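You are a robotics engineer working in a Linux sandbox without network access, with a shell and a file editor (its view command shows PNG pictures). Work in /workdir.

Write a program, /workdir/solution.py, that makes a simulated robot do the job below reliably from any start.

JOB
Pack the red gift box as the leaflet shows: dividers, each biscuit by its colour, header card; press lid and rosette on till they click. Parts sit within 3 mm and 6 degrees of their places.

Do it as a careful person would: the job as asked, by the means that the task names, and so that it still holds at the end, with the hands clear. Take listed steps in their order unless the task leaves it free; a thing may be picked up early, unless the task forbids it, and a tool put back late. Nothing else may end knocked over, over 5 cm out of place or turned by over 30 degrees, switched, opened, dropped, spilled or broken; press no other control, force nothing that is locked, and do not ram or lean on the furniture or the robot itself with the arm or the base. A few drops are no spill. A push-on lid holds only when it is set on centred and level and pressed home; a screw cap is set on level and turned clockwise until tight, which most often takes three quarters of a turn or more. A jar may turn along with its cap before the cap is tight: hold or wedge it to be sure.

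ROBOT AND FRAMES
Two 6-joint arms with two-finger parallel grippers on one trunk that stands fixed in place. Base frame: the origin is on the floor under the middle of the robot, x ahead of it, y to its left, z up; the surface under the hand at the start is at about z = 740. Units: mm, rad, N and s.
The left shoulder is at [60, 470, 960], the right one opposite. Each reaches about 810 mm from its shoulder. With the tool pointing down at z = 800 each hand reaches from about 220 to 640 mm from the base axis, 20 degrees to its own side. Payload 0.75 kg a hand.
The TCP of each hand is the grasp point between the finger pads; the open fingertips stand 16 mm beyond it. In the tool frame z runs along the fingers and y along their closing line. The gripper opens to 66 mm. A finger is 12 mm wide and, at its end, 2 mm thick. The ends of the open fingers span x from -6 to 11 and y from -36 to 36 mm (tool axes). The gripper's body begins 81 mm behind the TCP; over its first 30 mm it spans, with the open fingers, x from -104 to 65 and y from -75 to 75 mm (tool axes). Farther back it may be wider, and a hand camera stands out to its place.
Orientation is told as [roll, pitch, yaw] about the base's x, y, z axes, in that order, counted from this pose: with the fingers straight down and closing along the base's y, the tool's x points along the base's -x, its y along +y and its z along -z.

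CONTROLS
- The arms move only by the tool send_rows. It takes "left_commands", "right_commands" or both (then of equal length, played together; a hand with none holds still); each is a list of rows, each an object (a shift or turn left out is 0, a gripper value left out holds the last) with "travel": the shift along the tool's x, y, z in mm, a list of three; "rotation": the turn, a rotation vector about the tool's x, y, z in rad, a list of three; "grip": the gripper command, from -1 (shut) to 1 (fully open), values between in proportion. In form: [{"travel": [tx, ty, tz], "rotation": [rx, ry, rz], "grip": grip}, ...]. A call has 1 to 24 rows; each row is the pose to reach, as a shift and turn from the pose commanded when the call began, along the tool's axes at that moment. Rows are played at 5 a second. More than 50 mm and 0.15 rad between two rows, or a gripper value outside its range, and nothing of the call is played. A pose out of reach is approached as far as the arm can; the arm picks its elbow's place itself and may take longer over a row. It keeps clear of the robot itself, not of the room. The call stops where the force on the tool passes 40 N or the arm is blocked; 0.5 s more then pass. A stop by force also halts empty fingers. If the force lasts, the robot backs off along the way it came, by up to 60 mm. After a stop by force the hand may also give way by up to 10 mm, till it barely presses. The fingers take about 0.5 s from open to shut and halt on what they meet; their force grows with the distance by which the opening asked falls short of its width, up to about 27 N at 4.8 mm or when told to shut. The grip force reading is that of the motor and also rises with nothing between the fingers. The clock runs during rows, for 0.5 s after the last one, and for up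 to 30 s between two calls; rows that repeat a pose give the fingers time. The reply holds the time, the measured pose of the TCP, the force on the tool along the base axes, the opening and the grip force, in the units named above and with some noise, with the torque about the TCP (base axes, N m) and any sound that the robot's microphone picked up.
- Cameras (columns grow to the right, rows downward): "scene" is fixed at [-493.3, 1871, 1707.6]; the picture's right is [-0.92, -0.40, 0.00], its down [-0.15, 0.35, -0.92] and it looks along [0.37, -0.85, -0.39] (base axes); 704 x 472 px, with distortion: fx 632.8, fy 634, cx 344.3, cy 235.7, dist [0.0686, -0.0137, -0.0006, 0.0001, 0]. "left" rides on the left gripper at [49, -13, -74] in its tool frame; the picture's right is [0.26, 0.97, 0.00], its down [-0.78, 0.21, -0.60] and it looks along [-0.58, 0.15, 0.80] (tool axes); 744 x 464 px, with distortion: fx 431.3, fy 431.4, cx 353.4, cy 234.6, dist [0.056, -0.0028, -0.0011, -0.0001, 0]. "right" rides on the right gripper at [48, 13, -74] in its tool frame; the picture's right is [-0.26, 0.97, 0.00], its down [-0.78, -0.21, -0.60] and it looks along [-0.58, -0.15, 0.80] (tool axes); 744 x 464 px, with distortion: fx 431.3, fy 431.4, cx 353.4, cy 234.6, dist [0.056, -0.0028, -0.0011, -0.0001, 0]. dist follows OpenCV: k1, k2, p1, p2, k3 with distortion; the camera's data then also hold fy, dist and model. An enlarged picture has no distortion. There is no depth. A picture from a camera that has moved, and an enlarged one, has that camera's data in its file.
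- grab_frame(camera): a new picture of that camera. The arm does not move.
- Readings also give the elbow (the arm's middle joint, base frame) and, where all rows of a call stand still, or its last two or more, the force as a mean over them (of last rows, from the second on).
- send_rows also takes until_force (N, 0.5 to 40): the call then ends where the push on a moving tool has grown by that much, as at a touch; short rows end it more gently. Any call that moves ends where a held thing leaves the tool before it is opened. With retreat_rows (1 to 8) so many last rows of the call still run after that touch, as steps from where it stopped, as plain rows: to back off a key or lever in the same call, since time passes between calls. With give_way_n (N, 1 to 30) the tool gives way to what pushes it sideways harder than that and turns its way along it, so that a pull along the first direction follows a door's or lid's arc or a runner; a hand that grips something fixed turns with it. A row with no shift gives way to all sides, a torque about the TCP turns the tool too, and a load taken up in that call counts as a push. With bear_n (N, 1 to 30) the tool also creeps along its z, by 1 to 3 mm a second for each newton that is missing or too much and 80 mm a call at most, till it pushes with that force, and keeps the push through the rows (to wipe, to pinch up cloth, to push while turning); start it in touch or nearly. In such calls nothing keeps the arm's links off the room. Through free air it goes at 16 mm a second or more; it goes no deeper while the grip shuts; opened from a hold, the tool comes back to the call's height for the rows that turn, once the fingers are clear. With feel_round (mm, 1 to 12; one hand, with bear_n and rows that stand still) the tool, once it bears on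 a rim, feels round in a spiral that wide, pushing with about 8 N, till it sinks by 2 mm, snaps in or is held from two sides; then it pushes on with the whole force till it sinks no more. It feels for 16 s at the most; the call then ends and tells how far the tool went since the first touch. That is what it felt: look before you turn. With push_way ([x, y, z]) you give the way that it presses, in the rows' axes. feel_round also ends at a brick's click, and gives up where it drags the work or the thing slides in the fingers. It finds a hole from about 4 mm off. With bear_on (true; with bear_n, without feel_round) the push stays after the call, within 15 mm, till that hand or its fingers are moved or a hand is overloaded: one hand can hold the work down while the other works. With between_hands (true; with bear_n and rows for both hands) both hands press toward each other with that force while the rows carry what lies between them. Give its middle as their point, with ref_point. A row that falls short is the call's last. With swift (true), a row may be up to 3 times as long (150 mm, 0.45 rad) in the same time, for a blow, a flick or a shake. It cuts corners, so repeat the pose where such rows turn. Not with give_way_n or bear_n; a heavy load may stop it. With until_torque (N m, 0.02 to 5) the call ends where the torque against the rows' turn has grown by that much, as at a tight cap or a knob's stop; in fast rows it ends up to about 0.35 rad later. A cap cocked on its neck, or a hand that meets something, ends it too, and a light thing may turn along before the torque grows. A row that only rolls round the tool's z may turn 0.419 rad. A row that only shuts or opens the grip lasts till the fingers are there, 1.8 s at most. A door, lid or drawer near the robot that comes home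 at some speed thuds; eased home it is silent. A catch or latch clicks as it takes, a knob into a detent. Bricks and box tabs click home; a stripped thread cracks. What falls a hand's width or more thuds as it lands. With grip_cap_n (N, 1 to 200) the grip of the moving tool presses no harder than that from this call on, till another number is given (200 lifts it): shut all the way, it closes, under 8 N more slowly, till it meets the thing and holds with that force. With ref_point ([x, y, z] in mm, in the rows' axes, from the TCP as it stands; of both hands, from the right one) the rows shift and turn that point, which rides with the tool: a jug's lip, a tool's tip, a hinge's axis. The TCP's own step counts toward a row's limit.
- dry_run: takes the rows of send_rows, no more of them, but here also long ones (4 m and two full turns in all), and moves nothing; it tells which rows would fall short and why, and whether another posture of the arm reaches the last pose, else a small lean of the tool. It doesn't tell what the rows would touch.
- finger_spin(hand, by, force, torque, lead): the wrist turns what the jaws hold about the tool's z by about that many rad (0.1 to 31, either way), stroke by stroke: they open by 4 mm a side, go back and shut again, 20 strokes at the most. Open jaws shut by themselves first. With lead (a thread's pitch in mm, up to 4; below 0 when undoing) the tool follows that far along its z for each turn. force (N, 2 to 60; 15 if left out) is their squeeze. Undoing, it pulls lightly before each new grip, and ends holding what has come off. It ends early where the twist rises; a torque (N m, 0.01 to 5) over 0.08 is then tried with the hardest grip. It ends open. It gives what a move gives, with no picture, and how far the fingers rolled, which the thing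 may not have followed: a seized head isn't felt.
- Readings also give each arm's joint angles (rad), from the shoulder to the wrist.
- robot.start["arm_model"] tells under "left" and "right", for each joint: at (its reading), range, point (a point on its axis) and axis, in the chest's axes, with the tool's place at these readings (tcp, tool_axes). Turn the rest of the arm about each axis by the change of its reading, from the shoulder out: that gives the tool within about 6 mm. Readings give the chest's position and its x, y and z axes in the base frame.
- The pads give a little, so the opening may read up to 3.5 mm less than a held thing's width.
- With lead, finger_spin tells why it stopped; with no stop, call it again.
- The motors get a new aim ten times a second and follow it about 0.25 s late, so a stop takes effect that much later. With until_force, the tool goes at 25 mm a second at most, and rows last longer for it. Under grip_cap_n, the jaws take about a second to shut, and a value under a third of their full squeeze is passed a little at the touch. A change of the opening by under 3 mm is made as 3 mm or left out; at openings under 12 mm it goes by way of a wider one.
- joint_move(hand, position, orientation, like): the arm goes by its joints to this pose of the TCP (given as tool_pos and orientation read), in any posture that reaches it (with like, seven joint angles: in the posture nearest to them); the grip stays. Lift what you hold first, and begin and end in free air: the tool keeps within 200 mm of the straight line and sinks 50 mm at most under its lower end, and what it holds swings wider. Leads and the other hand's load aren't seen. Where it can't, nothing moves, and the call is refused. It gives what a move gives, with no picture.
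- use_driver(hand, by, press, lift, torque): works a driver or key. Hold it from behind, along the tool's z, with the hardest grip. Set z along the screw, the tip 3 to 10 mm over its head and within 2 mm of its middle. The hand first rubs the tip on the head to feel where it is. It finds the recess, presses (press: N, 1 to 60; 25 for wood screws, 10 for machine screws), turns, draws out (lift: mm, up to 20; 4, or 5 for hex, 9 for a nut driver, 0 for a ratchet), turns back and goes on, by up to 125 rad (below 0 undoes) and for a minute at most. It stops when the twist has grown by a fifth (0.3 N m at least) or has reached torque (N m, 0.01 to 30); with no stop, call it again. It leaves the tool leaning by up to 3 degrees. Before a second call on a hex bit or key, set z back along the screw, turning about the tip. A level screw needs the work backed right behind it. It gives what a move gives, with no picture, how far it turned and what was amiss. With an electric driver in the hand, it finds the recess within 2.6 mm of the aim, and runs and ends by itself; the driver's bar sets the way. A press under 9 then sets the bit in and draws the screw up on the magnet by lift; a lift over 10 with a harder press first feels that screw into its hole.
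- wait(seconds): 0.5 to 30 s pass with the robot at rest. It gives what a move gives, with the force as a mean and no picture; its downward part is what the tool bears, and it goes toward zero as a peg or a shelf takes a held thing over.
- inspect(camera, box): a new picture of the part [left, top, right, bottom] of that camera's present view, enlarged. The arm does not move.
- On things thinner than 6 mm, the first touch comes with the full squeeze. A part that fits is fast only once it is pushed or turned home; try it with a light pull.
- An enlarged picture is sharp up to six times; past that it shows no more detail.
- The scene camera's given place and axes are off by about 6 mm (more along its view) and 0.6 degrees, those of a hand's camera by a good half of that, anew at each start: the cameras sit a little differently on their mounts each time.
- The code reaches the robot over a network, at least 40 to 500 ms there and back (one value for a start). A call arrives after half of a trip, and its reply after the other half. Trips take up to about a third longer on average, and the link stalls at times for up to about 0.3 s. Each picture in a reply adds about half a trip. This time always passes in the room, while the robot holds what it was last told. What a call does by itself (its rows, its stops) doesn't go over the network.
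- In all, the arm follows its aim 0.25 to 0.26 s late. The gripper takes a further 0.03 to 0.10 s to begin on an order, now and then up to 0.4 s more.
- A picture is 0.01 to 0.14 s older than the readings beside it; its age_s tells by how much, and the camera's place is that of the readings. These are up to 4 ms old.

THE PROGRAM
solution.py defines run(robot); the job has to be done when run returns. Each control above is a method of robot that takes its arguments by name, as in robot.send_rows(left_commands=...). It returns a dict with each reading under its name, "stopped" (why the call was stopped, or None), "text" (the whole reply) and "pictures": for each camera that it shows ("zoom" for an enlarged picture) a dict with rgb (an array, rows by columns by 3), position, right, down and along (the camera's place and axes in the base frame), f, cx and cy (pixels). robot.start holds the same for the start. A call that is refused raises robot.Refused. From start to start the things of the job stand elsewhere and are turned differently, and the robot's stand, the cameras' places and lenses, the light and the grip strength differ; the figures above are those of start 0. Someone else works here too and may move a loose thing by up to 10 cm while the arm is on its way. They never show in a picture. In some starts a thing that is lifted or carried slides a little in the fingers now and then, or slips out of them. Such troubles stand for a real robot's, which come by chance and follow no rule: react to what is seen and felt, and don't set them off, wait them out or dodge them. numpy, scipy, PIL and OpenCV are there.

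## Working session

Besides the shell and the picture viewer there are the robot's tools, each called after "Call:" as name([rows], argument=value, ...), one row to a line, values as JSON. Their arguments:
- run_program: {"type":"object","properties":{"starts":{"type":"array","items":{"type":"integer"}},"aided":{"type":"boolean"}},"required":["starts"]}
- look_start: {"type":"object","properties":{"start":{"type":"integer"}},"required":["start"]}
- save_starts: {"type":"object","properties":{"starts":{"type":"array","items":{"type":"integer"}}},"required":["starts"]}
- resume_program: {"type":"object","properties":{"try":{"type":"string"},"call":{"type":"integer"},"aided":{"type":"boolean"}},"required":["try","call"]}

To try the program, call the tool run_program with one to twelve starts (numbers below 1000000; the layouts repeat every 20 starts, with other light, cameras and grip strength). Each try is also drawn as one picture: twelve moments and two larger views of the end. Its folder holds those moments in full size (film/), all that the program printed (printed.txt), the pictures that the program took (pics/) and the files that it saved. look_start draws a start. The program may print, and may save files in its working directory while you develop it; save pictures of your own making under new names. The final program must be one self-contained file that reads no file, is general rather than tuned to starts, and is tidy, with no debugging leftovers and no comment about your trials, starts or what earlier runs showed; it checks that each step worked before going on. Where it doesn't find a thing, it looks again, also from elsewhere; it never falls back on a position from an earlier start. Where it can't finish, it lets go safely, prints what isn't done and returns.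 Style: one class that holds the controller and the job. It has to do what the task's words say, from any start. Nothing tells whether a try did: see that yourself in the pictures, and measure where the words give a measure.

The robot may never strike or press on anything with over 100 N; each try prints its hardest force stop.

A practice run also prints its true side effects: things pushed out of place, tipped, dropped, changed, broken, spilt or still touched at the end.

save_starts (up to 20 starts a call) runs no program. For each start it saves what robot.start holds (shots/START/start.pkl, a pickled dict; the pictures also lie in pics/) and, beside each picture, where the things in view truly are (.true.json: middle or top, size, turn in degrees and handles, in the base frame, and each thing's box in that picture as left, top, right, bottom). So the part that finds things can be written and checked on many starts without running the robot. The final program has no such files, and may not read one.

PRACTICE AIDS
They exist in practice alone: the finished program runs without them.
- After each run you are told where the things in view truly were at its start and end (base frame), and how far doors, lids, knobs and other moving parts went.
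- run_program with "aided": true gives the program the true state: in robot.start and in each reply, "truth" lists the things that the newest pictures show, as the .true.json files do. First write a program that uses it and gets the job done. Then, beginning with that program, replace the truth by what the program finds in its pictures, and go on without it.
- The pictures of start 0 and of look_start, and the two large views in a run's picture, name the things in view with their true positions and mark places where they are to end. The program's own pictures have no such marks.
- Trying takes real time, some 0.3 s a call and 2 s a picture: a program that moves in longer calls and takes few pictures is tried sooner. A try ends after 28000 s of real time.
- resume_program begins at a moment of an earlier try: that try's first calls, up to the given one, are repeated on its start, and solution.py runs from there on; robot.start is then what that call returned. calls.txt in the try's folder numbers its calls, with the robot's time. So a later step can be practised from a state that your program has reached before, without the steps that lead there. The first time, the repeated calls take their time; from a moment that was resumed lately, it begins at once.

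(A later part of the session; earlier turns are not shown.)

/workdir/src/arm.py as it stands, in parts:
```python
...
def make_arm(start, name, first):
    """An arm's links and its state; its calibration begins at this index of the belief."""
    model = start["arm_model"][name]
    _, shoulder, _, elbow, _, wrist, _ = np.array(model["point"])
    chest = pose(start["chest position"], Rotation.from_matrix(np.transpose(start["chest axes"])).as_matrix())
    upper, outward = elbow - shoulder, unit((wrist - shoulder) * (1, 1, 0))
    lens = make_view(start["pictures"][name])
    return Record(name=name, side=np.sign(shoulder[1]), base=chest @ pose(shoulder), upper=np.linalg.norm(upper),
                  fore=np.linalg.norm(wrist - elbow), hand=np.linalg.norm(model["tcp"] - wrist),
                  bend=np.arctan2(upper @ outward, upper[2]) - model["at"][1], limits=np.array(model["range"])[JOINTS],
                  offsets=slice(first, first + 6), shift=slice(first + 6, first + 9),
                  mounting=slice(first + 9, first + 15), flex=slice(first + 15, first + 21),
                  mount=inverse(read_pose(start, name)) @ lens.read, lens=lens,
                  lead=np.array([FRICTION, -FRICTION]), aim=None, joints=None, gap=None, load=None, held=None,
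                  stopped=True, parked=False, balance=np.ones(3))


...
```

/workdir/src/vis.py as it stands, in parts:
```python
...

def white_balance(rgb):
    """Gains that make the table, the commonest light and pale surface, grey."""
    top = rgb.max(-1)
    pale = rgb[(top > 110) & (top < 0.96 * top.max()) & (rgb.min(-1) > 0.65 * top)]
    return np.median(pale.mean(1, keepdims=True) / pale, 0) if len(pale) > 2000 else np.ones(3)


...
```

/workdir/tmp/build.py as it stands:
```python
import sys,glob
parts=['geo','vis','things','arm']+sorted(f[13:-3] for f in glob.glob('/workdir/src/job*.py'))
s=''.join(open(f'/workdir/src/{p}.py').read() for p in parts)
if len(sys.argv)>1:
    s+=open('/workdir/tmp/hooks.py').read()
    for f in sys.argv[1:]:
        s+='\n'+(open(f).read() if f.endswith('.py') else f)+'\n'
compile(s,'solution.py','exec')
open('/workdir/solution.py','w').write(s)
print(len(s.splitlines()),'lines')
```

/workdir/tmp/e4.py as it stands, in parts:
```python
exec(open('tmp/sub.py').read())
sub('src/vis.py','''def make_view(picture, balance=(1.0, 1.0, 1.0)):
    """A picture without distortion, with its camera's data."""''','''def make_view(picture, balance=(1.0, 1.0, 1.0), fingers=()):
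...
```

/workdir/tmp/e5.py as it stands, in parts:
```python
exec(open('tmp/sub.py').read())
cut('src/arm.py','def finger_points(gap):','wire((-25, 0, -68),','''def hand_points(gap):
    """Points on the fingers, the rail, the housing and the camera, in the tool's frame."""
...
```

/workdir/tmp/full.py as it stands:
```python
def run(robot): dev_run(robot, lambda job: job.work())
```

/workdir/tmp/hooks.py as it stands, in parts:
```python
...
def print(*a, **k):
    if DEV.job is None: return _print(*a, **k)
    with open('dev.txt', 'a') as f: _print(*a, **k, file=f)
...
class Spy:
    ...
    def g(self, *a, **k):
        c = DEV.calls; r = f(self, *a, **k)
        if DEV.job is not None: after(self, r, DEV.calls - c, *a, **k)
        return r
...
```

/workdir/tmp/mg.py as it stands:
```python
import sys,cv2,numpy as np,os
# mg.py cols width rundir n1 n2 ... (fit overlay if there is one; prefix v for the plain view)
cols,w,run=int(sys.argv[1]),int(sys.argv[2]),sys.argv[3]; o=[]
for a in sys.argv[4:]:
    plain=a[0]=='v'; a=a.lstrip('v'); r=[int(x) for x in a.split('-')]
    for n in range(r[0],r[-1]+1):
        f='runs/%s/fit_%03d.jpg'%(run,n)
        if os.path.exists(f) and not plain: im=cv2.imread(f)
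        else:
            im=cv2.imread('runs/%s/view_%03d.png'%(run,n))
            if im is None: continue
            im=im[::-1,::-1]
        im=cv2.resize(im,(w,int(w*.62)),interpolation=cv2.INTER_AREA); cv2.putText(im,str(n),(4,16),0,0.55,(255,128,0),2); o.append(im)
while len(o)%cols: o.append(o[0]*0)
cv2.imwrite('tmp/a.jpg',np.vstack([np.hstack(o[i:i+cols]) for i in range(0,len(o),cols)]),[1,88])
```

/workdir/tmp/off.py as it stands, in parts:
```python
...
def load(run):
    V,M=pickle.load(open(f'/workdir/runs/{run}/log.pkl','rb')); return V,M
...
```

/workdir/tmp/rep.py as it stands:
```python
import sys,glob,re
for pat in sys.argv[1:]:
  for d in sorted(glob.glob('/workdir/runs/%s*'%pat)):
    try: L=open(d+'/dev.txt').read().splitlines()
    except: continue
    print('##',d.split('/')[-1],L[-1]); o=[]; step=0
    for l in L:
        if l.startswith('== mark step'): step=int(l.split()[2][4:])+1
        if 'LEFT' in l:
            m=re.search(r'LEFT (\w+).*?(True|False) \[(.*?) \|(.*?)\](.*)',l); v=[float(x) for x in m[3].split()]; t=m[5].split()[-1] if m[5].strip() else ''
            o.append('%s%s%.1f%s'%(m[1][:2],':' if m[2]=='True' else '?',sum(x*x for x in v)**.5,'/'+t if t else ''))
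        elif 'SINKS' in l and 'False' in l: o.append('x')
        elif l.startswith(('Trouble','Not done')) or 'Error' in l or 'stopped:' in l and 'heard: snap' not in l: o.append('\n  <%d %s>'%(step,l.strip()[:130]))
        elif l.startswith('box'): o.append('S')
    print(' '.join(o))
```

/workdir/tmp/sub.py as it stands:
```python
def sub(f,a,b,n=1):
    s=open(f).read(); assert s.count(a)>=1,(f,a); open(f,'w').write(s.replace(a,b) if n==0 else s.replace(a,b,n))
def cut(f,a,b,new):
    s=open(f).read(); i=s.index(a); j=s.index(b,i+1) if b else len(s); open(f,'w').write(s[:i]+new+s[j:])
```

View /workdir/tmp/a.jpg

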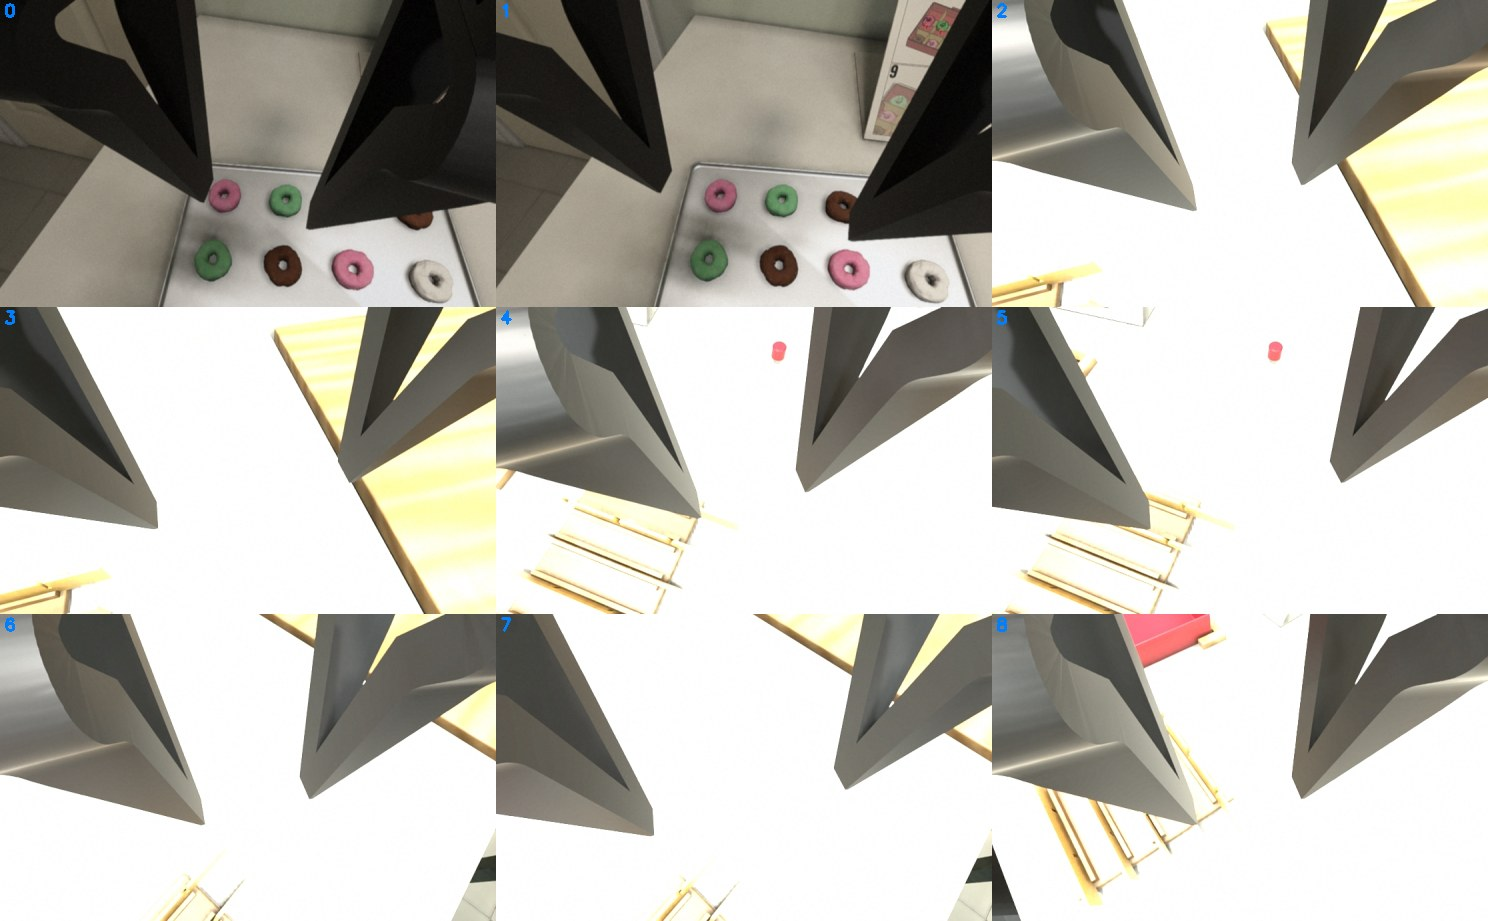

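```bash
cd /workdir && cat > tmp/x3.py <<'E'
import cv2,numpy as np,glob,json,pickle
R=[]
for d in sorted(glob.glob('shots/*'),key=lambda s:int(s.split('/')[1])):
    S=pickle.load(open(d+'/start.pkl','rb'))
    for c in('left','right'):
        im=cv2.imread(d+'/pics/000_%s.png'%c); g=im.mean(2)
        R.append((np.percentile(g,15),(im.min(2)>250).mean(),g.mean(),d,c,np.round(S[c+'_tool_pos'])))
R.sort(key=lambda r:-r[0])
for r in R[:10]+R[-3:]: print('%.0f %.2f %.0f'%r[:3],*r[3:])
o=[cv2.resize(cv2.imread(r[3]+'/pics/000_%s.png'%r[4])[::-1,::-1],(372,232)) for r in R[:6]+R[-2:]]
cv2.imwrite('tmp/a.jpg',np.vstack([np.hstack(o[:4]),np.hstack(o[4:])]))
E
python tmp/x3.py
```

```text
82 0.51 193 shots/22 right [ 288.  -31. 1056.]
44 0.07 148 shots/0 right [ 329. -130. 1025.]
44 0.05 155 shots/25 left [ 272.  101. 1059.]
43 0.00 145 shots/25 right [ 393. -144.  978.]
41 0.09 159 shots/23 left [327. 134. 995.]
41 0.06 156 shots/27 left [ 357.  217. 1035.]
40 0.17 159 shots/1 left [ 371.  192. 1009.]
40 0.04 149 shots/30 left [ 344.   83. 1016.]
40 0.18 158 shots/8 right [ 283.  -65. 1077.]
40 0.10 163 shots/34 left [ 308.  175. 1082.]
25 0.00 115 shots/39 left [ 343.  240. 1033.]
24 0.00 97 shots/30 right [ 379. -176.  988.]
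23 0.00 103 shots/15 left [ 433.  369. 1074.]
```

View /workdir/tmp/a.jpg

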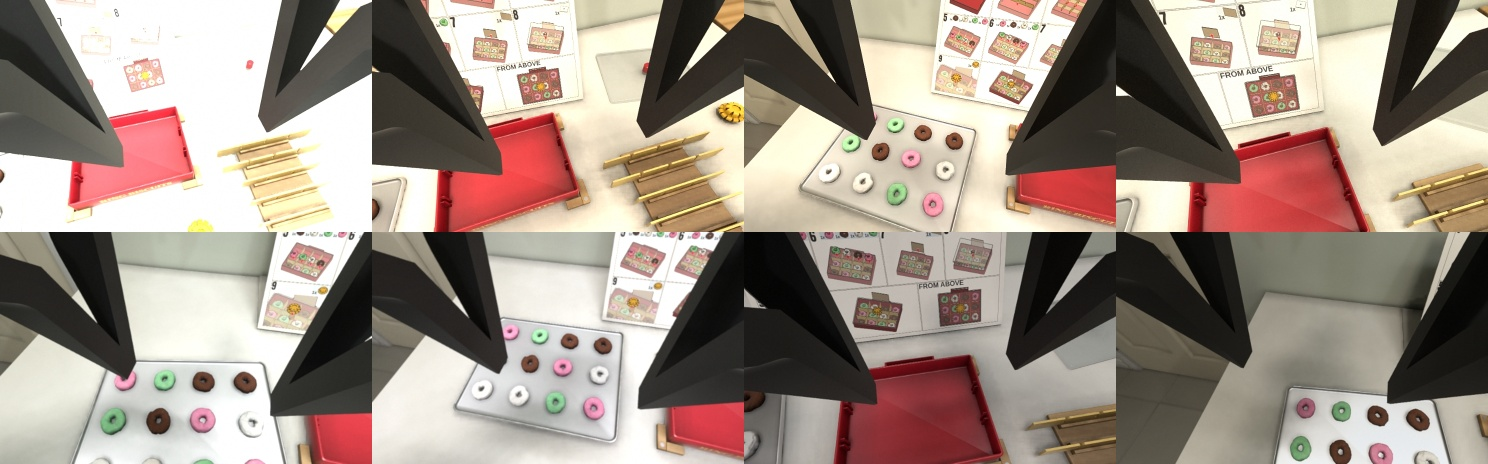

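Call:
save_starts(starts=[1000,1001,1002,1003,1004,1005,1006,1007,1008,1009,1010,1011,1012,1013,1014,1015,1016,1017,1018,1019])

```text
shots/1000: start.pkl, pics/000_scene.true.json, pics/000_right.true.json, pics/000_left.true.json
shots/1001: start.pkl, pics/000_scene.true.json, pics/000_right.true.json, pics/000_left.true.json
shots/1002: start.pkl, pics/000_scene.true.json, pics/000_right.true.json, pics/000_left.true.json
shots/1003: start.pkl, pics/000_scene.true.json, pics/000_right.true.json, pics/000_left.true.json
shots/1004: start.pkl, pics/000_scene.true.json, pics/000_right.true.json, pics/000_left.true.json
shots/1005: start.pkl, pics/000_scene.true.json, pics/000_right.true.json, pics/000_left.true.json
shots/1006: start.pkl, pics/000_scene.true.json, pics/000_right.true.json, pics/000_left.true.json
shots/1007: start.pkl, pics/000_scene.true.json, pics/000_right.true.json, pics/000_left.true.json
shots/1008: start.pkl, pics/000_scene.true.json, pics/000_right.true.json, pics/000_left.true.json
shots/1009: start.pkl, pics/000_scene.true.json, pics/000_right.true.json, pics/000_left.true.json
shots/1010: start.pkl, pics/000_scene.true.json, pics/000_right.true.json, pics/000_left.true.json
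shots/1011: start.pkl, pics/000_scene.true.json, pics/000_right.true.json, pics/000_left.true.json
shots/1012: start.pkl, pics/000_scene.true.json, pics/000_right.true.json, pics/000_left.true.json
shots/1013: start.pkl, pics/000_scene.true.json, pics/000_right.true.json, pics/000_left.true.json
shots/1014: start.pkl, pics/000_scene.true.json, pics/000_right.true.json, pics/000_left.true.json
shots/1015: start.pkl, pics/000_scene.true.json, pics/000_right.true.json, pics/000_left.true.json
shots/1016: start.pkl, pics/000_scene.true.json, pics/000_right.true.json, pics/000_left.true.json
shots/1017: start.pkl, pics/000_scene.true.json, pics/000_right.true.json, pics/000_left.true.json
shots/1018: start.pkl, pics/000_scene.true.json, pics/000_right.true.json, pics/000_left.true.json
shots/1019: start.pkl, pics/000_scene.true.json, pics/000_right.true.json, pics/000_left.true.json
```

Call:
save_starts(starts=[1020,1021,1022,1023,1024,1025,1026,1027,1028,1029,1030,1031,1032,1033,1034,1035,1036,1037,1038,1039])

```text
shots/1020: start.pkl, pics/000_scene.true.json, pics/000_right.true.json, pics/000_left.true.json
shots/1021: start.pkl, pics/000_scene.true.json, pics/000_right.true.json, pics/000_left.true.json
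shots/1022: start.pkl, pics/000_scene.true.json, pics/000_right.true.json, pics/000_left.true.json
shots/1023: start.pkl, pics/000_scene.true.json, pics/000_right.true.json, pics/000_left.true.json
shots/1024: start.pkl, pics/000_scene.true.json, pics/000_right.true.json, pics/000_left.true.json
shots/1025: start.pkl, pics/000_scene.true.json, pics/000_right.true.json, pics/000_left.true.json
shots/1026: start.pkl, pics/000_scene.true.json, pics/000_right.true.json, pics/000_left.true.json
shots/1027: start.pkl, pics/000_scene.true.json, pics/000_right.true.json, pics/000_left.true.json
shots/1028: start.pkl, pics/000_scene.true.json, pics/000_right.true.json, pics/000_left.true.json
shots/1029: start.pkl, pics/000_scene.true.json, pics/000_right.true.json, pics/000_left.true.json
shots/1030: start.pkl, pics/000_scene.true.json, pics/000_right.true.json, pics/000_left.true.json
shots/1031: start.pkl, pics/000_scene.true.json, pics/000_right.true.json, pics/000_left.true.json
shots/1032: start.pkl, pics/000_scene.true.json, pics/000_right.true.json, pics/000_left.true.json
shots/1033: start.pkl, pics/000_scene.true.json, pics/000_right.true.json, pics/000_left.true.json
shots/1034: start.pkl, pics/000_scene.true.json, pics/000_right.true.json, pics/000_left.true.json
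shots/1035: start.pkl, pics/000_scene.true.json, pics/000_right.true.json, pics/000_left.true.json
shots/1036: start.pkl, pics/000_scene.true.json, pics/000_right.true.json, pics/000_left.true.json
shots/1037: start.pkl, pics/000_scene.true.json, pics/000_right.true.json, pics/000_left.true.json
shots/1038: start.pkl, pics/000_scene.true.json, pics/000_right.true.json, pics/000_left.true.json
shots/1039: start.pkl, pics/000_scene.true.json, pics/000_right.true.json, pics/000_left.true.json
```

Call:
save_starts(starts=[1040,1041,1042,1043,1044,1045,1046,1047,1048,1049,1050,1051,1052,1053,1054,1055,1056,1057,1058,1059])

```text
shots/1040: start.pkl, pics/000_scene.true.json, pics/000_right.true.json, pics/000_left.true.json
shots/1041: start.pkl, pics/000_scene.true.json, pics/000_right.true.json, pics/000_left.true.json
shots/1042: start.pkl, pics/000_scene.true.json, pics/000_right.true.json, pics/000_left.true.json
shots/1043: start.pkl, pics/000_scene.true.json, pics/000_right.true.json, pics/000_left.true.json
shots/1044: start.pkl, pics/000_scene.true.json, pics/000_right.true.json, pics/000_left.true.json
shots/1045: start.pkl, pics/000_scene.true.json, pics/000_right.true.json, pics/000_left.true.json
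shots/1046: start.pkl, pics/000_scene.true.json, pics/000_right.true.json, pics/000_left.true.json
shots/1047: start.pkl, pics/000_scene.true.json, pics/000_right.true.json, pics/000_left.true.json
shots/1048: start.pkl, pics/000_scene.true.json, pics/000_right.true.json, pics/000_left.true.json
shots/1049: start.pkl, pics/000_scene.true.json, pics/000_right.true.json, pics/000_left.true.json
shots/1050: start.pkl, pics/000_scene.true.json, pics/000_right.true.json, pics/000_left.true.json
shots/1051: start.pkl, pics/000_scene.true.json, pics/000_right.true.json, pics/000_left.true.json
shots/1052: start.pkl, pics/000_scene.true.json, pics/000_right.true.json, pics/000_left.true.json
shots/1053: start.pkl, pics/000_scene.true.json, pics/000_right.true.json, pics/000_left.true.json
shots/1054: start.pkl, pics/000_scene.true.json, pics/000_right.true.json, pics/000_left.true.json
shots/1055: start.pkl, pics/000_scene.true.json, pics/000_right.true.json, pics/000_left.true.json
shots/1056: start.pkl, pics/000_scene.true.json, pics/000_right.true.json, pics/000_left.true.json
shots/1057: start.pkl, pics/000_scene.true.json, pics/000_right.true.json, pics/000_left.true.json
shots/1058: start.pkl, pics/000_scene.true.json, pics/000_right.true.json, pics/000_left.true.json
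shots/1059: start.pkl, pics/000_scene.true.json, pics/000_right.true.json, pics/000_left.true.json
```

```bash
cd /workdir && sed -i 's/R\[:10\]+R\[-3:\]/R[:14]+R[-5:]/' tmp/x3.py && python tmp/x3.py
```

```text
82 0.51 193 shots/22 right [ 288.  -31. 1056.]
52 0.25 167 shots/1057 right [ 356. -220. 1074.]
47 0.20 173 shots/1008 left [ 303.  184. 1074.]
45 0.13 162 shots/1000 left [ 364.  207. 1028.]
44 0.07 148 shots/0 right [ 329. -130. 1025.]
44 0.05 155 shots/25 left [ 272.  101. 1059.]
43 0.00 145 shots/25 right [ 393. -144.  978.]
43 0.03 154 shots/1013 left [373. 343. 980.]
43 0.13 141 shots/1021 right [ 393. -143.  952.]
43 0.04 154 shots/1032 left [339. 101. 992.]
42 0.00 138 shots/1045 right [ 338. -104. 1000.]
42 0.10 150 shots/1025 right [ 271. -103. 1070.]
41 0.09 159 shots/23 left [327. 134. 995.]
41 0.03 151 shots/1037 left [ 335.  118. 1039.]
23 0.00 101 shots/1024 right [ 329. -130. 1037.]
23 0.00 104 shots/1039 left [361. 287. 981.]
22 0.00 103 shots/1046 left [ 362.  210. 1017.]
20 0.00 91 shots/1022 left [ 360.  426. 1008.]
19 0.00 85 shots/1022 right [ 354.  -12. 1013.]
```

View /workdir/tmp/a.jpg

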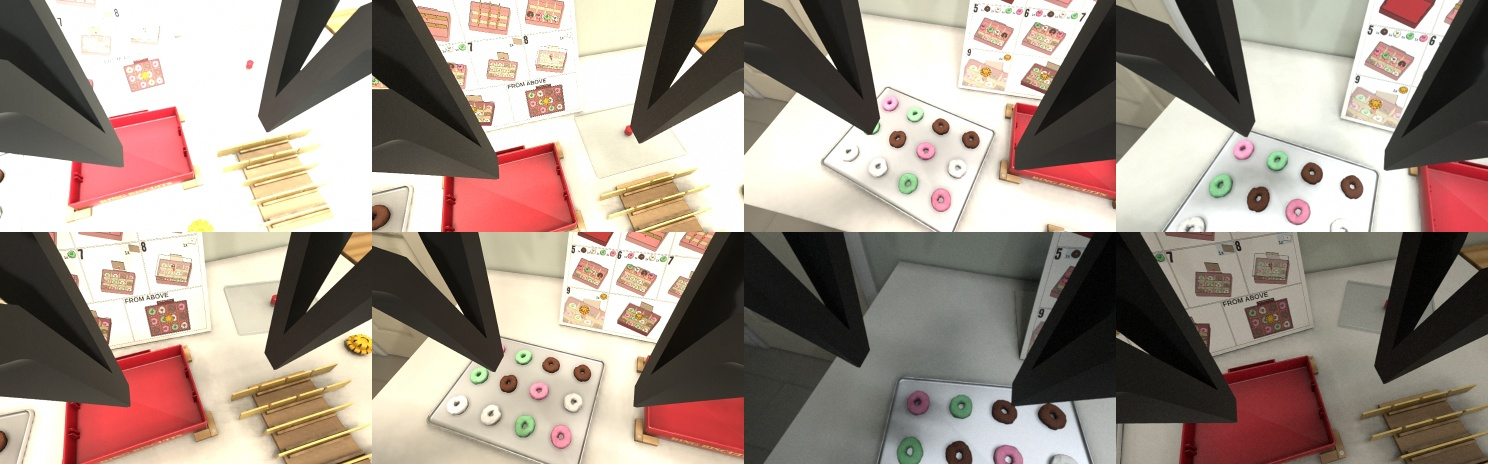

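```bash
cd /workdir && python tmp/build.py tmp/full.py
```

```text
2172 lines
```

Call:
run_program(starts=[1057,1008,1022,1000,1046,1021], aided=true)

```text
start 1057: the program ran to its end; ended at 40 s after 28 calls; force stops 0; side effects: none; picture: runs/047_start1057/film.png
truly, at the start (base frame, mm): long divider middle [364.0, -400.0, 762.0], turned -90.0 degrees; long divider middle [396.0, -400.0, 762.0], turned -90.0 degrees; short divider middle [268.0, -400.0, 762.0], turned -90.0 degrees; short divider middle [300.0, -400.0, 762.0], turned -90.0 degrees; short divider middle [332.0, -400.0, 762.0], turned -90.0 degrees; iced biscuit middle [411.0, 185.0, 752.0], turned -139.0 degrees; iced biscuit middle [343.0, 53.0, 752.0], turned -44.0 degrees; iced biscuit middle [342.0, 119.0, 752.0], turned -27.0 degrees; iced biscuit middle [345.0, 255.0, 752.0], turned 35.0 degrees; iced biscuit middle [412.0, 120.0, 752.0], turned 26.0 degrees; iced biscuit middle [412.0, 251.0, 752.0], turned 163.0 degrees; iced biscuit middle [344.0, 185.0, 752.0], turned -46.0 degrees; iced biscuit middle [476.0, 118.0, 752.0], turned -92.0 degrees; iced biscuit middle [479.0, 182.0, 752.0], turned 127.0 degrees; iced biscuit middle [407.0, 50.0, 752.0], turned -113.0 degrees; iced biscuit middle [475.0, 49.0, 752.0], turned -121.0 degrees
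truly, at the end (base frame, mm): long divider middle [364.0, -400.0, 762.0], turned -90.0 degrees; long divider middle [396.0, -400.0, 762.0], turned -90.0 degrees; short divider middle [268.0, -400.0, 762.0], turned -90.0 degrees; short divider middle [300.0, -400.0, 762.0], turned -90.0 degrees; short divider middle [332.0, -400.0, 762.0], turned -90.0 degrees; iced biscuit middle [411.0, 185.0, 752.0], turned -139.0 degrees; iced biscuit middle [343.0, 53.0, 752.0], turned -44.0 degrees; iced biscuit middle [342.0, 119.0, 752.0], turned -27.0 degrees; iced biscuit middle [345.0, 255.0, 752.0], turned 35.0 degrees; iced biscuit middle [412.0, 120.0, 752.0], turned 26.0 degrees; iced biscuit middle [412.0, 251.0, 752.0], turned 163.0 degrees; iced biscuit middle [344.0, 185.0, 752.0], turned -46.0 degrees; iced biscuit middle [476.0, 118.0, 752.0], turned -92.0 degrees; iced biscuit middle [479.0, 182.0, 752.0], turned 127.0 degrees; iced biscuit middle [407.0, 50.0, 752.0], turned -113.0 degrees; iced biscuit middle [475.0, 49.0, 752.0], turned -121.0 degrees

start 1008: the program ran to its end; ended at 1591 s after 860 calls; force stops 1, the hardest at 40 N; side effects: none; picture: runs/047_start1008/film.png
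truly, at the start (base frame, mm): long divider middle [414.0, -250.0, 762.0], turned -90.0 degrees; long divider middle [446.0, -250.0, 762.0], turned -90.0 degrees; short divider middle [318.0, -250.0, 762.0], turned -90.0 degrees; short divider middle [350.0, -250.0, 762.0], turned -90.0 degrees; short divider middle [382.0, -250.0, 762.0], turned -90.0 degrees; iced biscuit middle [432.0, 318.0, 752.0], turned -150.0 degrees; iced biscuit middle [339.0, 203.0, 752.0], turned -55.0 degrees; iced biscuit middle [352.0, 267.0, 752.0], turned -38.0 degrees; iced biscuit middle [382.0, 400.0, 752.0], turned 23.0 degrees; iced biscuit middle [420.0, 254.0, 752.0], turned 15.0 degrees; iced biscuit middle [446.0, 382.0, 752.0], turned 151.0 degrees; iced biscuit middle [367.0, 332.0, 752.0], turned -57.0 degrees; iced biscuit middle [482.0, 239.0, 752.0], turned -104.0 degrees; iced biscuit middle [498.0, 301.0, 752.0], turned 115.0 degrees; iced biscuit middle [401.0, 186.0, 752.0], turned -125.0 degrees; iced biscuit middle [467.0, 172.0, 752.0], turned -133.0 degrees
truly, at the end (base frame, mm): long divider middle [467.0, -7.0, 758.0], turned -90.0 degrees; long divider middle [515.0, -7.0, 758.0], turned -90.0 degrees; short divider middle [491.0, 41.0, 758.0], turned -180.0 degrees; short divider middle [491.0, -7.0, 758.0], turned -180.0 degrees; short divider middle [491.0, -55.0, 758.0], turned -180.0 degrees; iced biscuit middle [444.0, 63.0, 752.0], turned -165.0 degrees; iced biscuit middle [445.0, 17.0, 752.0], turned -56.0 degrees; iced biscuit middle [541.0, 67.0, 752.0], turned -24.0 degrees; iced biscuit middle [541.0, 18.0, 752.0], turned 98.0 degrees; iced biscuit middle [492.0, 64.0, 752.0], turned 0.0 degrees; iced biscuit middle [443.0, -33.0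, 752.0], turned 122.0 degrees; iced biscuit middle [491.0, -31.0, 752.0], turned 32.0 degrees; iced biscuit middle [540.0, -30.0, 752.0], turned -120.0 degrees; iced biscuit middle [491.0, 16.0, 752.0], turned 100.0 degrees; iced biscuit middle [443.0, -79.0, 752.0], turned -110.0 degrees; iced biscuit middle [492.0, -79.0, 752.0], turned -149.0 degrees

start 1022: the program ran to its end; ended at 1846 s after 844 calls; force stops 0; side effects: none; picture: runs/047_start1022/film.png
truly, at the start (base frame, mm): long divider middle [364.0, -200.0, 762.0], turned -90.0 degrees; long divider middle [396.0, -200.0, 762.0], turned -90.0 degrees; short divider middle [268.0, -200.0, 762.0], turned -90.0 degrees; short divider middle [300.0, -200.0, 762.0], turned -90.0 degrees; short divider middle [332.0, -200.0, 762.0], turned -90.0 degrees; iced biscuit middle [372.0, 402.0, 752.0], turned -127.0 degrees; iced biscuit middle [331.0, 259.0, 752.0], turned -33.0 degrees; iced biscuit middle [318.0, 324.0, 752.0], turned -16.0 degrees; iced biscuit middle [294.0, 458.0, 752.0], turned 46.0 degrees; iced biscuit middle [386.0, 338.0, 752.0], turned 37.0 degrees; iced biscuit middle [360.0, 466.0, 752.0], turned 174.0 degrees; iced biscuit middle [307.0, 389.0, 752.0], turned -34.0 degrees; iced biscuit middle [449.0, 348.0, 752.0], turned -81.0 degrees; iced biscuit middle [439.0, 412.0, 752.0], turned 138.0 degrees; iced biscuit middle [394.0, 268.0, 752.0], turned -102.0 degrees; iced biscuit middle [461.0, 281.0, 752.0], turned -110.0 degrees
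truly, at the end (base frame, mm): long divider middle [417.0, 44.0, 758.0], turned -90.0 degrees; long divider middle [465.0, 44.0, 758.0], turned -90.0 degrees; short divider middle [441.0, -4.0, 758.0], turned -180.0 degrees; short divider middle [441.0, 92.0, 758.0], turned -180.0 degrees; short divider middle [441.0, 44.0, 758.0], turned -180.0 degrees; iced biscuit middle [395.0, 116.0, 752.0], turned -173.0 degrees; iced biscuit middle [392.0, 68.0, 752.0], turned -48.0 degrees; iced biscuit middle [392.0, 20.0, 752.0], turned -31.0 degrees; iced biscuit middle [441.0, 19.0, 752.0], turned 0.0 degrees; iced biscuit middle [442.0, 115.0, 752.0], turned 7.0 degrees; iced biscuit middle [441.0, 67.0, 752.0], turned 129.0 degrees; iced biscuit middle [489.0, 68.0, 752.0], turned -63.0 degrees; iced biscuit middle [441.0, -28.0, 752.0], turned -111.0 degrees; iced biscuit middle [489.0, 116.0, 752.0], turned 108.0 degrees; iced biscuit middle [392.0, -28.0, 752.0], turned -119.0 degrees; iced biscuit middle [489.0, 21.0, 752.0], turned -124.0 degrees

start 1000: the program ran to its end; ended at 1367 s after 733 calls; force stops 0; side effects: none; picture: runs/047_start1000/film.png
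truly, at the start (base frame, mm): long divider middle [364.0, -300.0, 762.0], turned -90.0 degrees; long divider middle [396.0, -300.0, 762.0], turned -90.0 degrees; short divider middle [268.0, -300.0, 762.0], turned -90.0 degrees; short divider middle [300.0, -300.0, 762.0], turned -90.0 degrees; short divider middle [332.0, -300.0, 762.0], turned -90.0 degrees; iced biscuit middle [391.0, 292.0, 752.0], turned -143.0 degrees; iced biscuit middle [314.0, 166.0, 752.0], turned -48.0 degrees; iced biscuit middle [318.0, 232.0, 752.0], turned -31.0 degrees; iced biscuit middle [330.0, 367.0, 752.0], turned 30.0 degrees; iced biscuit middle [387.0, 227.0, 752.0], turned 22.0 degrees; iced biscuit middle [397.0, 358.0, 752.0], turned 159.0 degrees; iced biscuit middle [325.0, 298.0, 752.0], turned -50.0 degrees; iced biscuit middle [451.0, 221.0, 752.0], turned -97.0 degrees; iced biscuit middle [459.0, 285.0, 752.0], turned 123.0 degrees; iced biscuit middle [377.0, 158.0, 752.0], turned -117.0 degrees; iced biscuit middle [444.0, 152.0, 752.0], turned -125.0 degrees
truly, at the end (base frame, mm): long divider middle [465.0, -56.0, 758.0], turned -90.0 degrees; long divider middle [416.0, -56.0, 758.0], turned -90.0 degrees; short divider middle [441.0, -104.0, 758.0], turned -180.0 degrees; short divider middle [440.0, -57.0, 758.0], turned -180.0 degrees; short divider middle [440.0, -8.0, 758.0], turned -180.0 degrees; iced biscuit middle [393.0, 15.0, 752.0], turned -158.0 degrees; iced biscuit middle [392.0, -33.0, 752.0], turned -48.0 degrees; iced biscuit middle [441.0, -32.0, 752.0], turned -30.0 degrees; iced biscuit middle [392.0, -128.0, 752.0], turned -15.0 degrees; iced biscuit middle [490.0, -128.0, 752.0], turned -68.0 degrees; iced biscuit middle [490.0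, 18.0, 752.0], turned 129.0 degrees; iced biscuit middle [489.0, -32.0, 752.0], turned 56.0 degrees; iced biscuit middle [442.0, -129.0, 752.0], turned 174.0 degrees; iced biscuit middle [392.0, -81.0, 752.0], turned 92.0 degrees; iced biscuit middle [441.0, -79.0, 752.0], turned -132.0 degrees; iced biscuit middle [489.0, -79.0, 752.0], turned -140.0 degrees

start 1046: the program ran to its end; ended at 1637 s after 822 calls; force stops 0; side effects: none; picture: runs/047_start1046/film.png
truly, at the start (base frame, mm): long divider middle [464.0, -300.0, 762.0], turned -90.0 degrees; long divider middle [496.0, -300.0, 762.0], turned -90.0 degrees; short divider middle [368.0, -300.0, 762.0], turned -90.0 degrees; short divider middle [400.0, -300.0, 762.0], turned -90.0 degrees; short divider middle [432.0, -300.0, 762.0], turned -90.0 degrees; iced biscuit middle [472.0, 256.0, 752.0], turned -147.0 degrees; iced biscuit middle [386.0, 135.0, 752.0], turned -52.0 degrees; iced biscuit middle [394.0, 200.0, 752.0], turned -35.0 degrees; iced biscuit middle [416.0, 335.0, 752.0], turned 27.0 degrees; iced biscuit middle [463.0, 191.0, 752.0], turned 18.0 degrees; iced biscuit middle [481.0, 321.0, 752.0], turned 155.0 degrees; iced biscuit middle [406.0, 266.0, 752.0], turned -54.0 degrees; iced biscuit middle [526.0, 180.0, 752.0], turned -101.0 degrees; iced biscuit middle [538.0, 244.0, 752.0], turned 119.0 degrees; iced biscuit middle [448.0, 123.0, 752.0], turned -121.0 degrees; iced biscuit middle [515.0, 112.0, 752.0], turned -129.0 degrees
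truly, at the end (base frame, mm): long divider middle [516.0, -57.0, 758.0], turned -90.0 degrees; long divider middle [564.0, -57.0, 758.0], turned -90.0 degrees; short divider middle [540.0, -57.0, 758.0], turned 180.0 degrees; short divider middle [540.0, -105.0, 758.0], turned -180.0 degrees; short divider middle [540.0, -9.0, 758.0], turned 0.0 degrees; iced biscuit middle [492.0, 15.0, 752.0], turned -162.0 degrees; iced biscuit middle [587.0, -129.0, 752.0], turned -66.0 degrees; iced biscuit middle [492.0, -80.0, 752.0], turned -49.0 degrees; iced biscuit middle [490.0, -129.0, 752.0], turned -3.0 degrees; iced biscuit middle [540.0, 14.0, 752.0], turned 3.0 degrees; iced biscuit middle [588.0, 16.0, 752.0], turned -130.0 degrees; iced biscuit middle [540.0, -80.0, 752.0], turned -68.0 degrees; iced biscuit middle [540.0, -128.0, 752.0], turned -132.0 degrees; iced biscuit middle [540.0, -32.0, 752.0], turned 165.0 degrees; iced biscuit middle [588.0, -32.0, 752.0], turned -121.0 degrees; iced biscuit middle [588.0, -79.0, 752.0], turned -114.0 degrees

start 1021: the program ran to its end; ended at 1755 s after 844 calls; force stops 0; side effects: none; picture: runs/047_start1021/film.png
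truly, at the start (base frame, mm): long divider middle [364.0, -350.0, 762.0], turned -90.0 degrees; long divider middle [396.0, -350.0, 762.0], turned -90.0 degrees; short divider middle [268.0, -350.0, 762.0], turned -90.0 degrees; short divider middle [300.0, -350.0, 762.0], turned -90.0 degrees; short divider middle [332.0, -350.0, 762.0], turned -90.0 degrees; iced biscuit middle [411.0, 250.0, 752.0], turned -120.0 degrees; iced biscuit middle [390.0, 104.0, 752.0], turned -25.0 degrees; iced biscuit middle [368.0, 166.0, 752.0], turned -8.0 degrees; iced biscuit middle [326.0, 295.0, 752.0], turned 54.0 degrees; iced biscuit middle [433.0, 189.0, 752.0], turned 45.0 degrees; iced biscuit middle [390.0, 313.0, 752.0], turned -178.0 degrees; iced biscuit middle [348.0, 229.0, 752.0], turned -27.0 degrees; iced biscuit middle [494.0, 208.0, 752.0], turned -73.0 degrees; iced biscuit middle [476.0, 270.0, 752.0], turned 146.0 degrees; iced biscuit middle [451.0, 121.0, 752.0], turned -94.0 degrees; iced biscuit middle [516.0, 143.0, 752.0], turned -102.0 degrees
truly, at the end (base frame, mm): long divider middle [467.0, -104.0, 758.0], turned -90.0 degrees; long divider middle [419.0, -105.0, 758.0], turned -90.0 degrees; short divider middle [443.0, -153.0, 758.0], turned -180.0 degrees; short divider middle [442.0, -56.0, 758.0], turned -180.0 degrees; short divider middle [442.0, -105.0, 758.0], turned -180.0 degrees; iced biscuit middle [394.0, -33.0, 752.0], turned -135.0 degrees; iced biscuit middle [394.0, -81.0, 752.0], turned -26.0 degrees; iced biscuit middle [491.0, -32.0, 752.0], turned 7.0 degrees; iced biscuit middle [395.0, -177.0, 752.0], turned -6.0 degrees; iced biscuit middle [443.0, -34.0, 752.0], turned 45.0 degrees; iced biscuit middle [395.0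, -128.0, 752.0], turned 122.0 degrees; iced biscuit middle [443.0, -130.0, 752.0], turned -73.0 degrees; iced biscuit middle [443.0, -177.0, 752.0], turned -150.0 degrees; iced biscuit middle [443.0, -81.0, 752.0], turned 131.0 degrees; iced biscuit middle [491.0, -80.0, 752.0], turned -124.0 degrees; iced biscuit middle [492.0, -128.0, 752.0], turned -132.0 degrees
```

```bash
cd /workdir && python tmp/rep.py 047; for d in runs/047*; do tail -2 $d/dev.txt | head -1; done; head -12 runs/047_start1057/dev.txt; python tmp/mg.py 3 496 047_start1057 0-8
```

```text
## 047_start1000 calls 733 views 229 cpu 160
S lo:0.6 lo:0.4 sh:1.6/0.2 sh:0.2/0.3 sh:0.4/0.4 br:1.1/1.2 pi:1.3/1.0 gr:1.2/1.1 wh:1.5/0.5 pi:1.4/47.4 gr:0.9/1.2 wh:1.0/1.2 br:0.7/1.1 gr:0.8/1.2 wh:0.4/0.4 br:1.7/1.1 pi:0.9/1.5 ca:0.8 li:0.6 ro:1.5 ro:0.9
## 047_start1008 calls 860 views 247 cpu 182
S S lo:0.1 lo:1.0 sh:0.7/0.0 sh:2.7/0.0 sh:0.7/0.8 br:0.9/2.1 pi:2.5/1.9 gr:1.4/1.9 wh:1.3/0.2 pi:0.1/1.1 gr:0.8/0.8 wh:1.1/0.2 br:1.6/1.4 gr:0.9/2.3 wh:2.0/1.4 br:2.1/1.5 pi:0.7/47.1 ca:0.5 
  <18 Trouble: the lid is not between the fingers> S li:0.9 ro:1.4 ro:0.9
## 047_start1021 calls 844 views 252 cpu 233
S S lo:0.2 lo:0.7 sh:0.5/0.1 sh:2.3/0.1 sh:0.3/0.5 br:0.9/0.7 pi:0.9/0.8 gr:0.1/0.8 wh:0.5/1.2 pi:1.5/1.4 gr:0.7/0.7 wh:1.6/0.9 br:1.1/1.1 gr:0.5/0.0 wh:1.3/1.1 br:1.6/1.2 pi:0.4/46.8 ca:1.2 li:0.7 ro:1.8 ro:0.9
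## 047_start1022 calls 844 views 259 cpu 121
S lo:0.4 lo:0.4 sh:1.9/0.1 sh:0.3/0.1 sh:0.3/0.2 br:0.5/1.3 pi:0.4/0.5 gr:0.5/0.4 wh:0.6/0.8 pi:0.3/0.2 gr:0.9/1.1 wh:2.0/2.4 br:0.1/1.0 gr:0.8/0.9 wh:5.5/0.5 br:0.1/0.7 pi:0.8/46.7 ca:0.8 li:0.6 x x x ro:1.3 ro:1.1
## 047_start1046 calls 822 views 240 cpu 306
S lo:0.3 lo:0.2 sh:0.6/0.7 sh:1.6/0.3 sh:0.1/0.2 br:1.1/1.4 pi:0.7/46.8 gr:1.7/1.4 wh:2.8/0.2 pi:1.3/2.0 gr:0.7/1.0 wh:0.6/0.9 br:1.9/0.2 gr:1.2/1.2 wh:1.4/0.1 br:2.0/1.0 pi:1.2/0.4 ca:1.9 li:0.4 ro:1.3 ro:1.1
## 047_start1057 calls 28 views 10 cpu 2

  <0 Trouble: the right camera does not show its fingers> 
  <0 Not done: long divider, long divider, short divider, short divider, short divider, brown biscuit, pink biscuit, green biscuit, whi>
The box is packed.
The box is packed.
The box is packed.
The box is packed.
The box is packed.
Not done: long divider, long divider, short divider, short divider, short divider, brown biscuit, pink biscuit, green biscuit, white biscuit, pink biscuit, green biscuit, white biscuit, brown biscuit, green biscuit, white biscuit, brown biscuit, pink biscuit, card, lid, rosette
   fit calibrate_camera<prepare v0 208/208 rest 0/0 s1 100%
   fit calibrate_camera<prepare v2 90/208 rest 0/0 s2 42%
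   fit calibrate_camera<prepare v4 60/196 rest 0/0 s2 31%
   fit calibrate_camera<prepare v6 64/208 rest 0/0 s1 29%
   fit calibrate_camera<prepare v8 57/196 rest 0/0 s2 29%
Trouble: the right camera does not show its fingers
Not done: long divider, long divider, short divider, short divider, short divider, brown biscuit, pink biscuit, green biscuit, white biscuit, pink biscuit, green biscuit, white biscuit, brown biscuit, green biscuit, white biscuit, brown biscuit, pink biscuit, card, lid, rosette
calls 28 views 10 cpu 2
```

View /workdir/tmp/a.jpg

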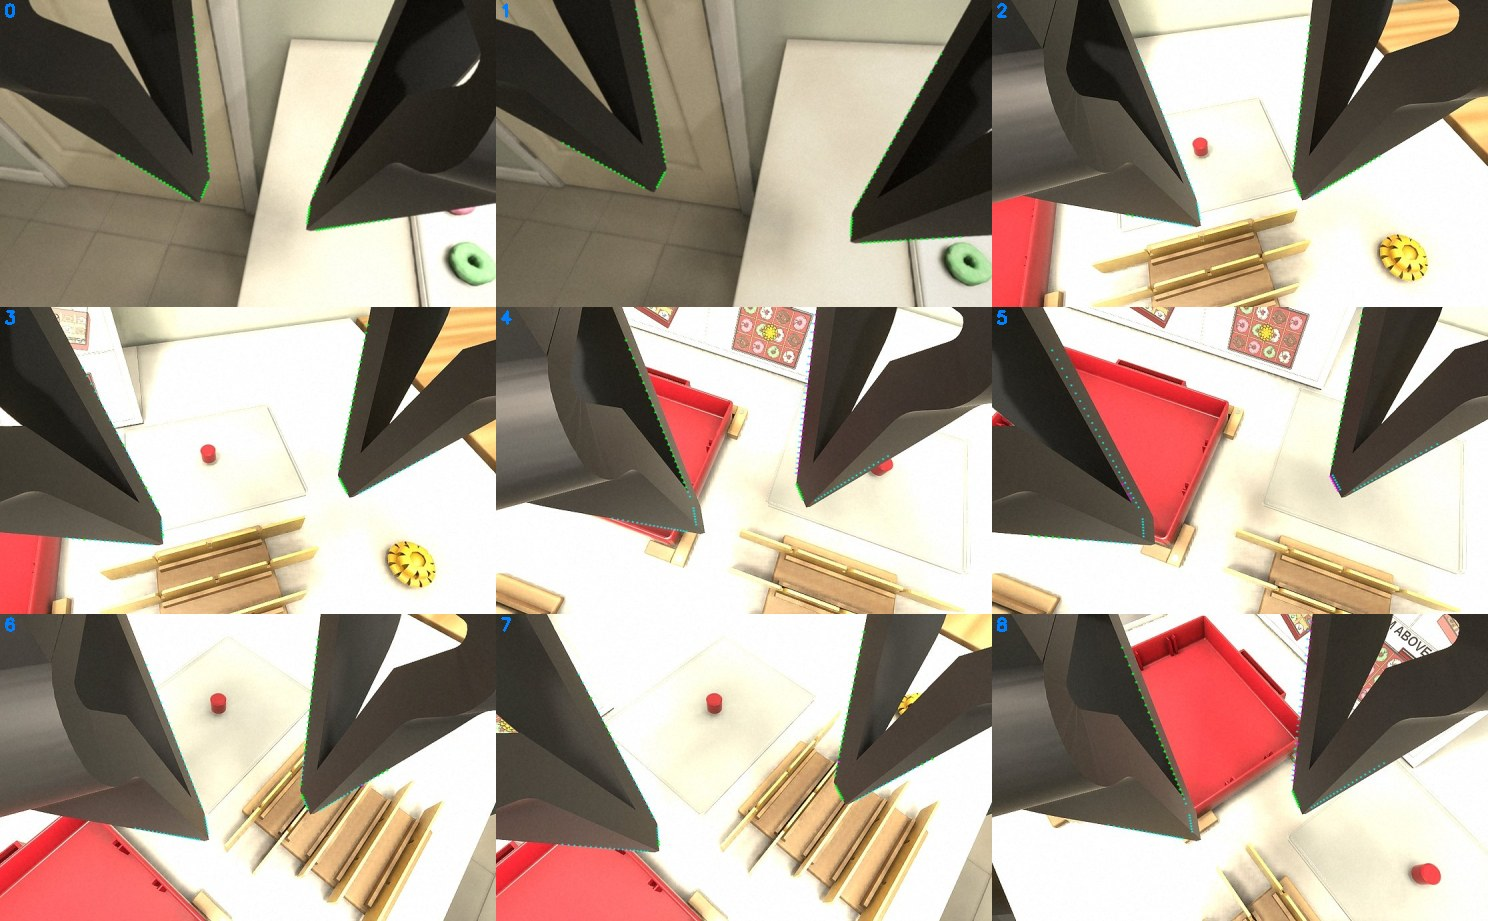

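```bash
cd /workdir && python - <<'E'
exec(open('tmp/sub.py').read())
sub('src/vis.py','''def white_balance(rgb):''','''def dimming(rgb):
    """Gains that make the fingers, the darkest sixth of a hand camera's picture, dark where it is overexposed."""
    return np.full(3, min(1.0, 38 / np.percentile(rgb.mean(-1), 15)))


def white_balance(rgb):''')
sub('src/arm.py','balance=np.ones(3))','balance=dimming(lens.rgb))')
E
python tmp/build.py tmp/full.py
```

```text
2177 lines
```

Call:
run_program(starts=[1057,22], aided=true)

```text
start 1057: the program ran to its end; ended at 1918 s after 942 calls; force stops 0; side effects: none; picture: runs/048_start1057/film.png
truly, at the start (base frame, mm): long divider middle [364.0, -400.0, 762.0], turned -90.0 degrees; long divider middle [396.0, -400.0, 762.0], turned -90.0 degrees; short divider middle [268.0, -400.0, 762.0], turned -90.0 degrees; short divider middle [300.0, -400.0, 762.0], turned -90.0 degrees; short divider middle [332.0, -400.0, 762.0], turned -90.0 degrees; iced biscuit middle [411.0, 185.0, 752.0], turned -139.0 degrees; iced biscuit middle [343.0, 53.0, 752.0], turned -44.0 degrees; iced biscuit middle [342.0, 119.0, 752.0], turned -27.0 degrees; iced biscuit middle [345.0, 255.0, 752.0], turned 35.0 degrees; iced biscuit middle [412.0, 120.0, 752.0], turned 26.0 degrees; iced biscuit middle [412.0, 251.0, 752.0], turned 163.0 degrees; iced biscuit middle [344.0, 185.0, 752.0], turned -46.0 degrees; iced biscuit middle [476.0, 118.0, 752.0], turned -92.0 degrees; iced biscuit middle [479.0, 182.0, 752.0], turned 127.0 degrees; iced biscuit middle [407.0, 50.0, 752.0], turned -113.0 degrees; iced biscuit middle [475.0, 49.0, 752.0], turned -121.0 degrees
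truly, at the end (base frame, mm): long divider middle [418.0, -155.0, 758.0], turned -90.0 degrees; long divider middle [466.0, -155.0, 758.0], turned -90.0 degrees; short divider middle [442.0, -154.0, 758.0], turned -180.0 degrees; short divider middle [442.0, -106.0, 758.0], turned -180.0 degrees; short divider middle [443.0, -203.0, 758.0], turned -180.0 degrees; iced biscuit middle [492.0, -179.0, 752.0], turned 178.0 degrees; iced biscuit middle [394.0, -131.0, 752.0], turned -59.0 degrees; iced biscuit middle [393.0, -178.0, 752.0], turned -41.0 degrees; iced biscuit middle [443.0, -179.0, 752.0], turned -10.0 degrees; iced biscuit middle [443.0, -82.0, 752.0], turned 27.0 degrees; iced biscuit middle [442.0, -130.0, 752.0], turned 120.0 degrees; iced biscuit middle [491.0, -130.0, 752.0], turned -46.0 degrees; iced biscuit middle [395.0, -83.0, 752.0], turned -91.0 degrees; iced biscuit middle [491.0, -82.0, 752.0], turned 83.0 degrees; iced biscuit middle [397.0, -225.0, 752.0], turned -127.0 degrees; iced biscuit middle [443.0, -227.0, 752.0], turned -118.0 degrees

start 22: the program ran to its end; ended at 828 s after 412 calls; force stops 0; side effects: none; picture: runs/048_start22/film.png
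truly, at the start (base frame, mm): long divider middle [364.0, -200.0, 762.0], turned -90.0 degrees; long divider middle [396.0, -200.0, 762.0], turned -90.0 degrees; short divider middle [268.0, -200.0, 762.0], turned -90.0 degrees; short divider middle [300.0, -200.0, 762.0], turned -90.0 degrees; short divider middle [332.0, -200.0, 762.0], turned -90.0 degrees; iced biscuit middle [372.0, 402.0, 752.0], turned -127.0 degrees; iced biscuit middle [331.0, 259.0, 752.0], turned -33.0 degrees; iced biscuit middle [318.0, 324.0, 752.0], turned -16.0 degrees; iced biscuit middle [294.0, 458.0, 752.0], turned 46.0 degrees; iced biscuit middle [386.0, 338.0, 752.0], turned 37.0 degrees; iced biscuit middle [360.0, 466.0, 752.0], turned 174.0 degrees; iced biscuit middle [307.0, 389.0, 752.0], turned -34.0 degrees; iced biscuit middle [449.0, 348.0, 752.0], turned -81.0 degrees; iced biscuit middle [439.0, 412.0, 752.0], turned 138.0 degrees; iced biscuit middle [394.0, 268.0, 752.0], turned -102.0 degrees; iced biscuit middle [461.0, 281.0, 752.0], turned -110.0 degrees
truly, at the end (base frame, mm): long divider middle [364.0, -200.0, 762.0], turned -90.0 degrees; long divider middle [396.0, -200.0, 762.0], turned -90.0 degrees; short divider middle [268.0, -200.0, 762.0], turned -90.0 degrees; short divider middle [300.0, -200.0, 762.0], turned -90.0 degrees; short divider middle [332.0, -200.0, 762.0], turned -90.0 degrees; iced biscuit middle [372.0, 402.0, 752.0], turned -127.0 degrees; iced biscuit middle [331.0, 259.0, 752.0], turned -33.0 degrees; iced biscuit middle [318.0, 324.0, 752.0], turned -16.0 degrees; iced biscuit middle [294.0, 458.0, 752.0], turned 46.0 degrees; iced biscuit middle [386.0, 338.0, 752.0], turned 37.0 degrees; iced biscuit middle [360.0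, 466.0, 752.0], turned 174.0 degrees; iced biscuit middle [307.0, 389.0, 752.0], turned -34.0 degrees; iced biscuit middle [449.0, 348.0, 752.0], turned -81.0 degrees; iced biscuit middle [439.0, 412.0, 752.0], turned 138.0 degrees; iced biscuit middle [394.0, 268.0, 752.0], turned -102.0 degrees; iced biscuit middle [461.0, 281.0, 752.0], turned -110.0 degrees
```

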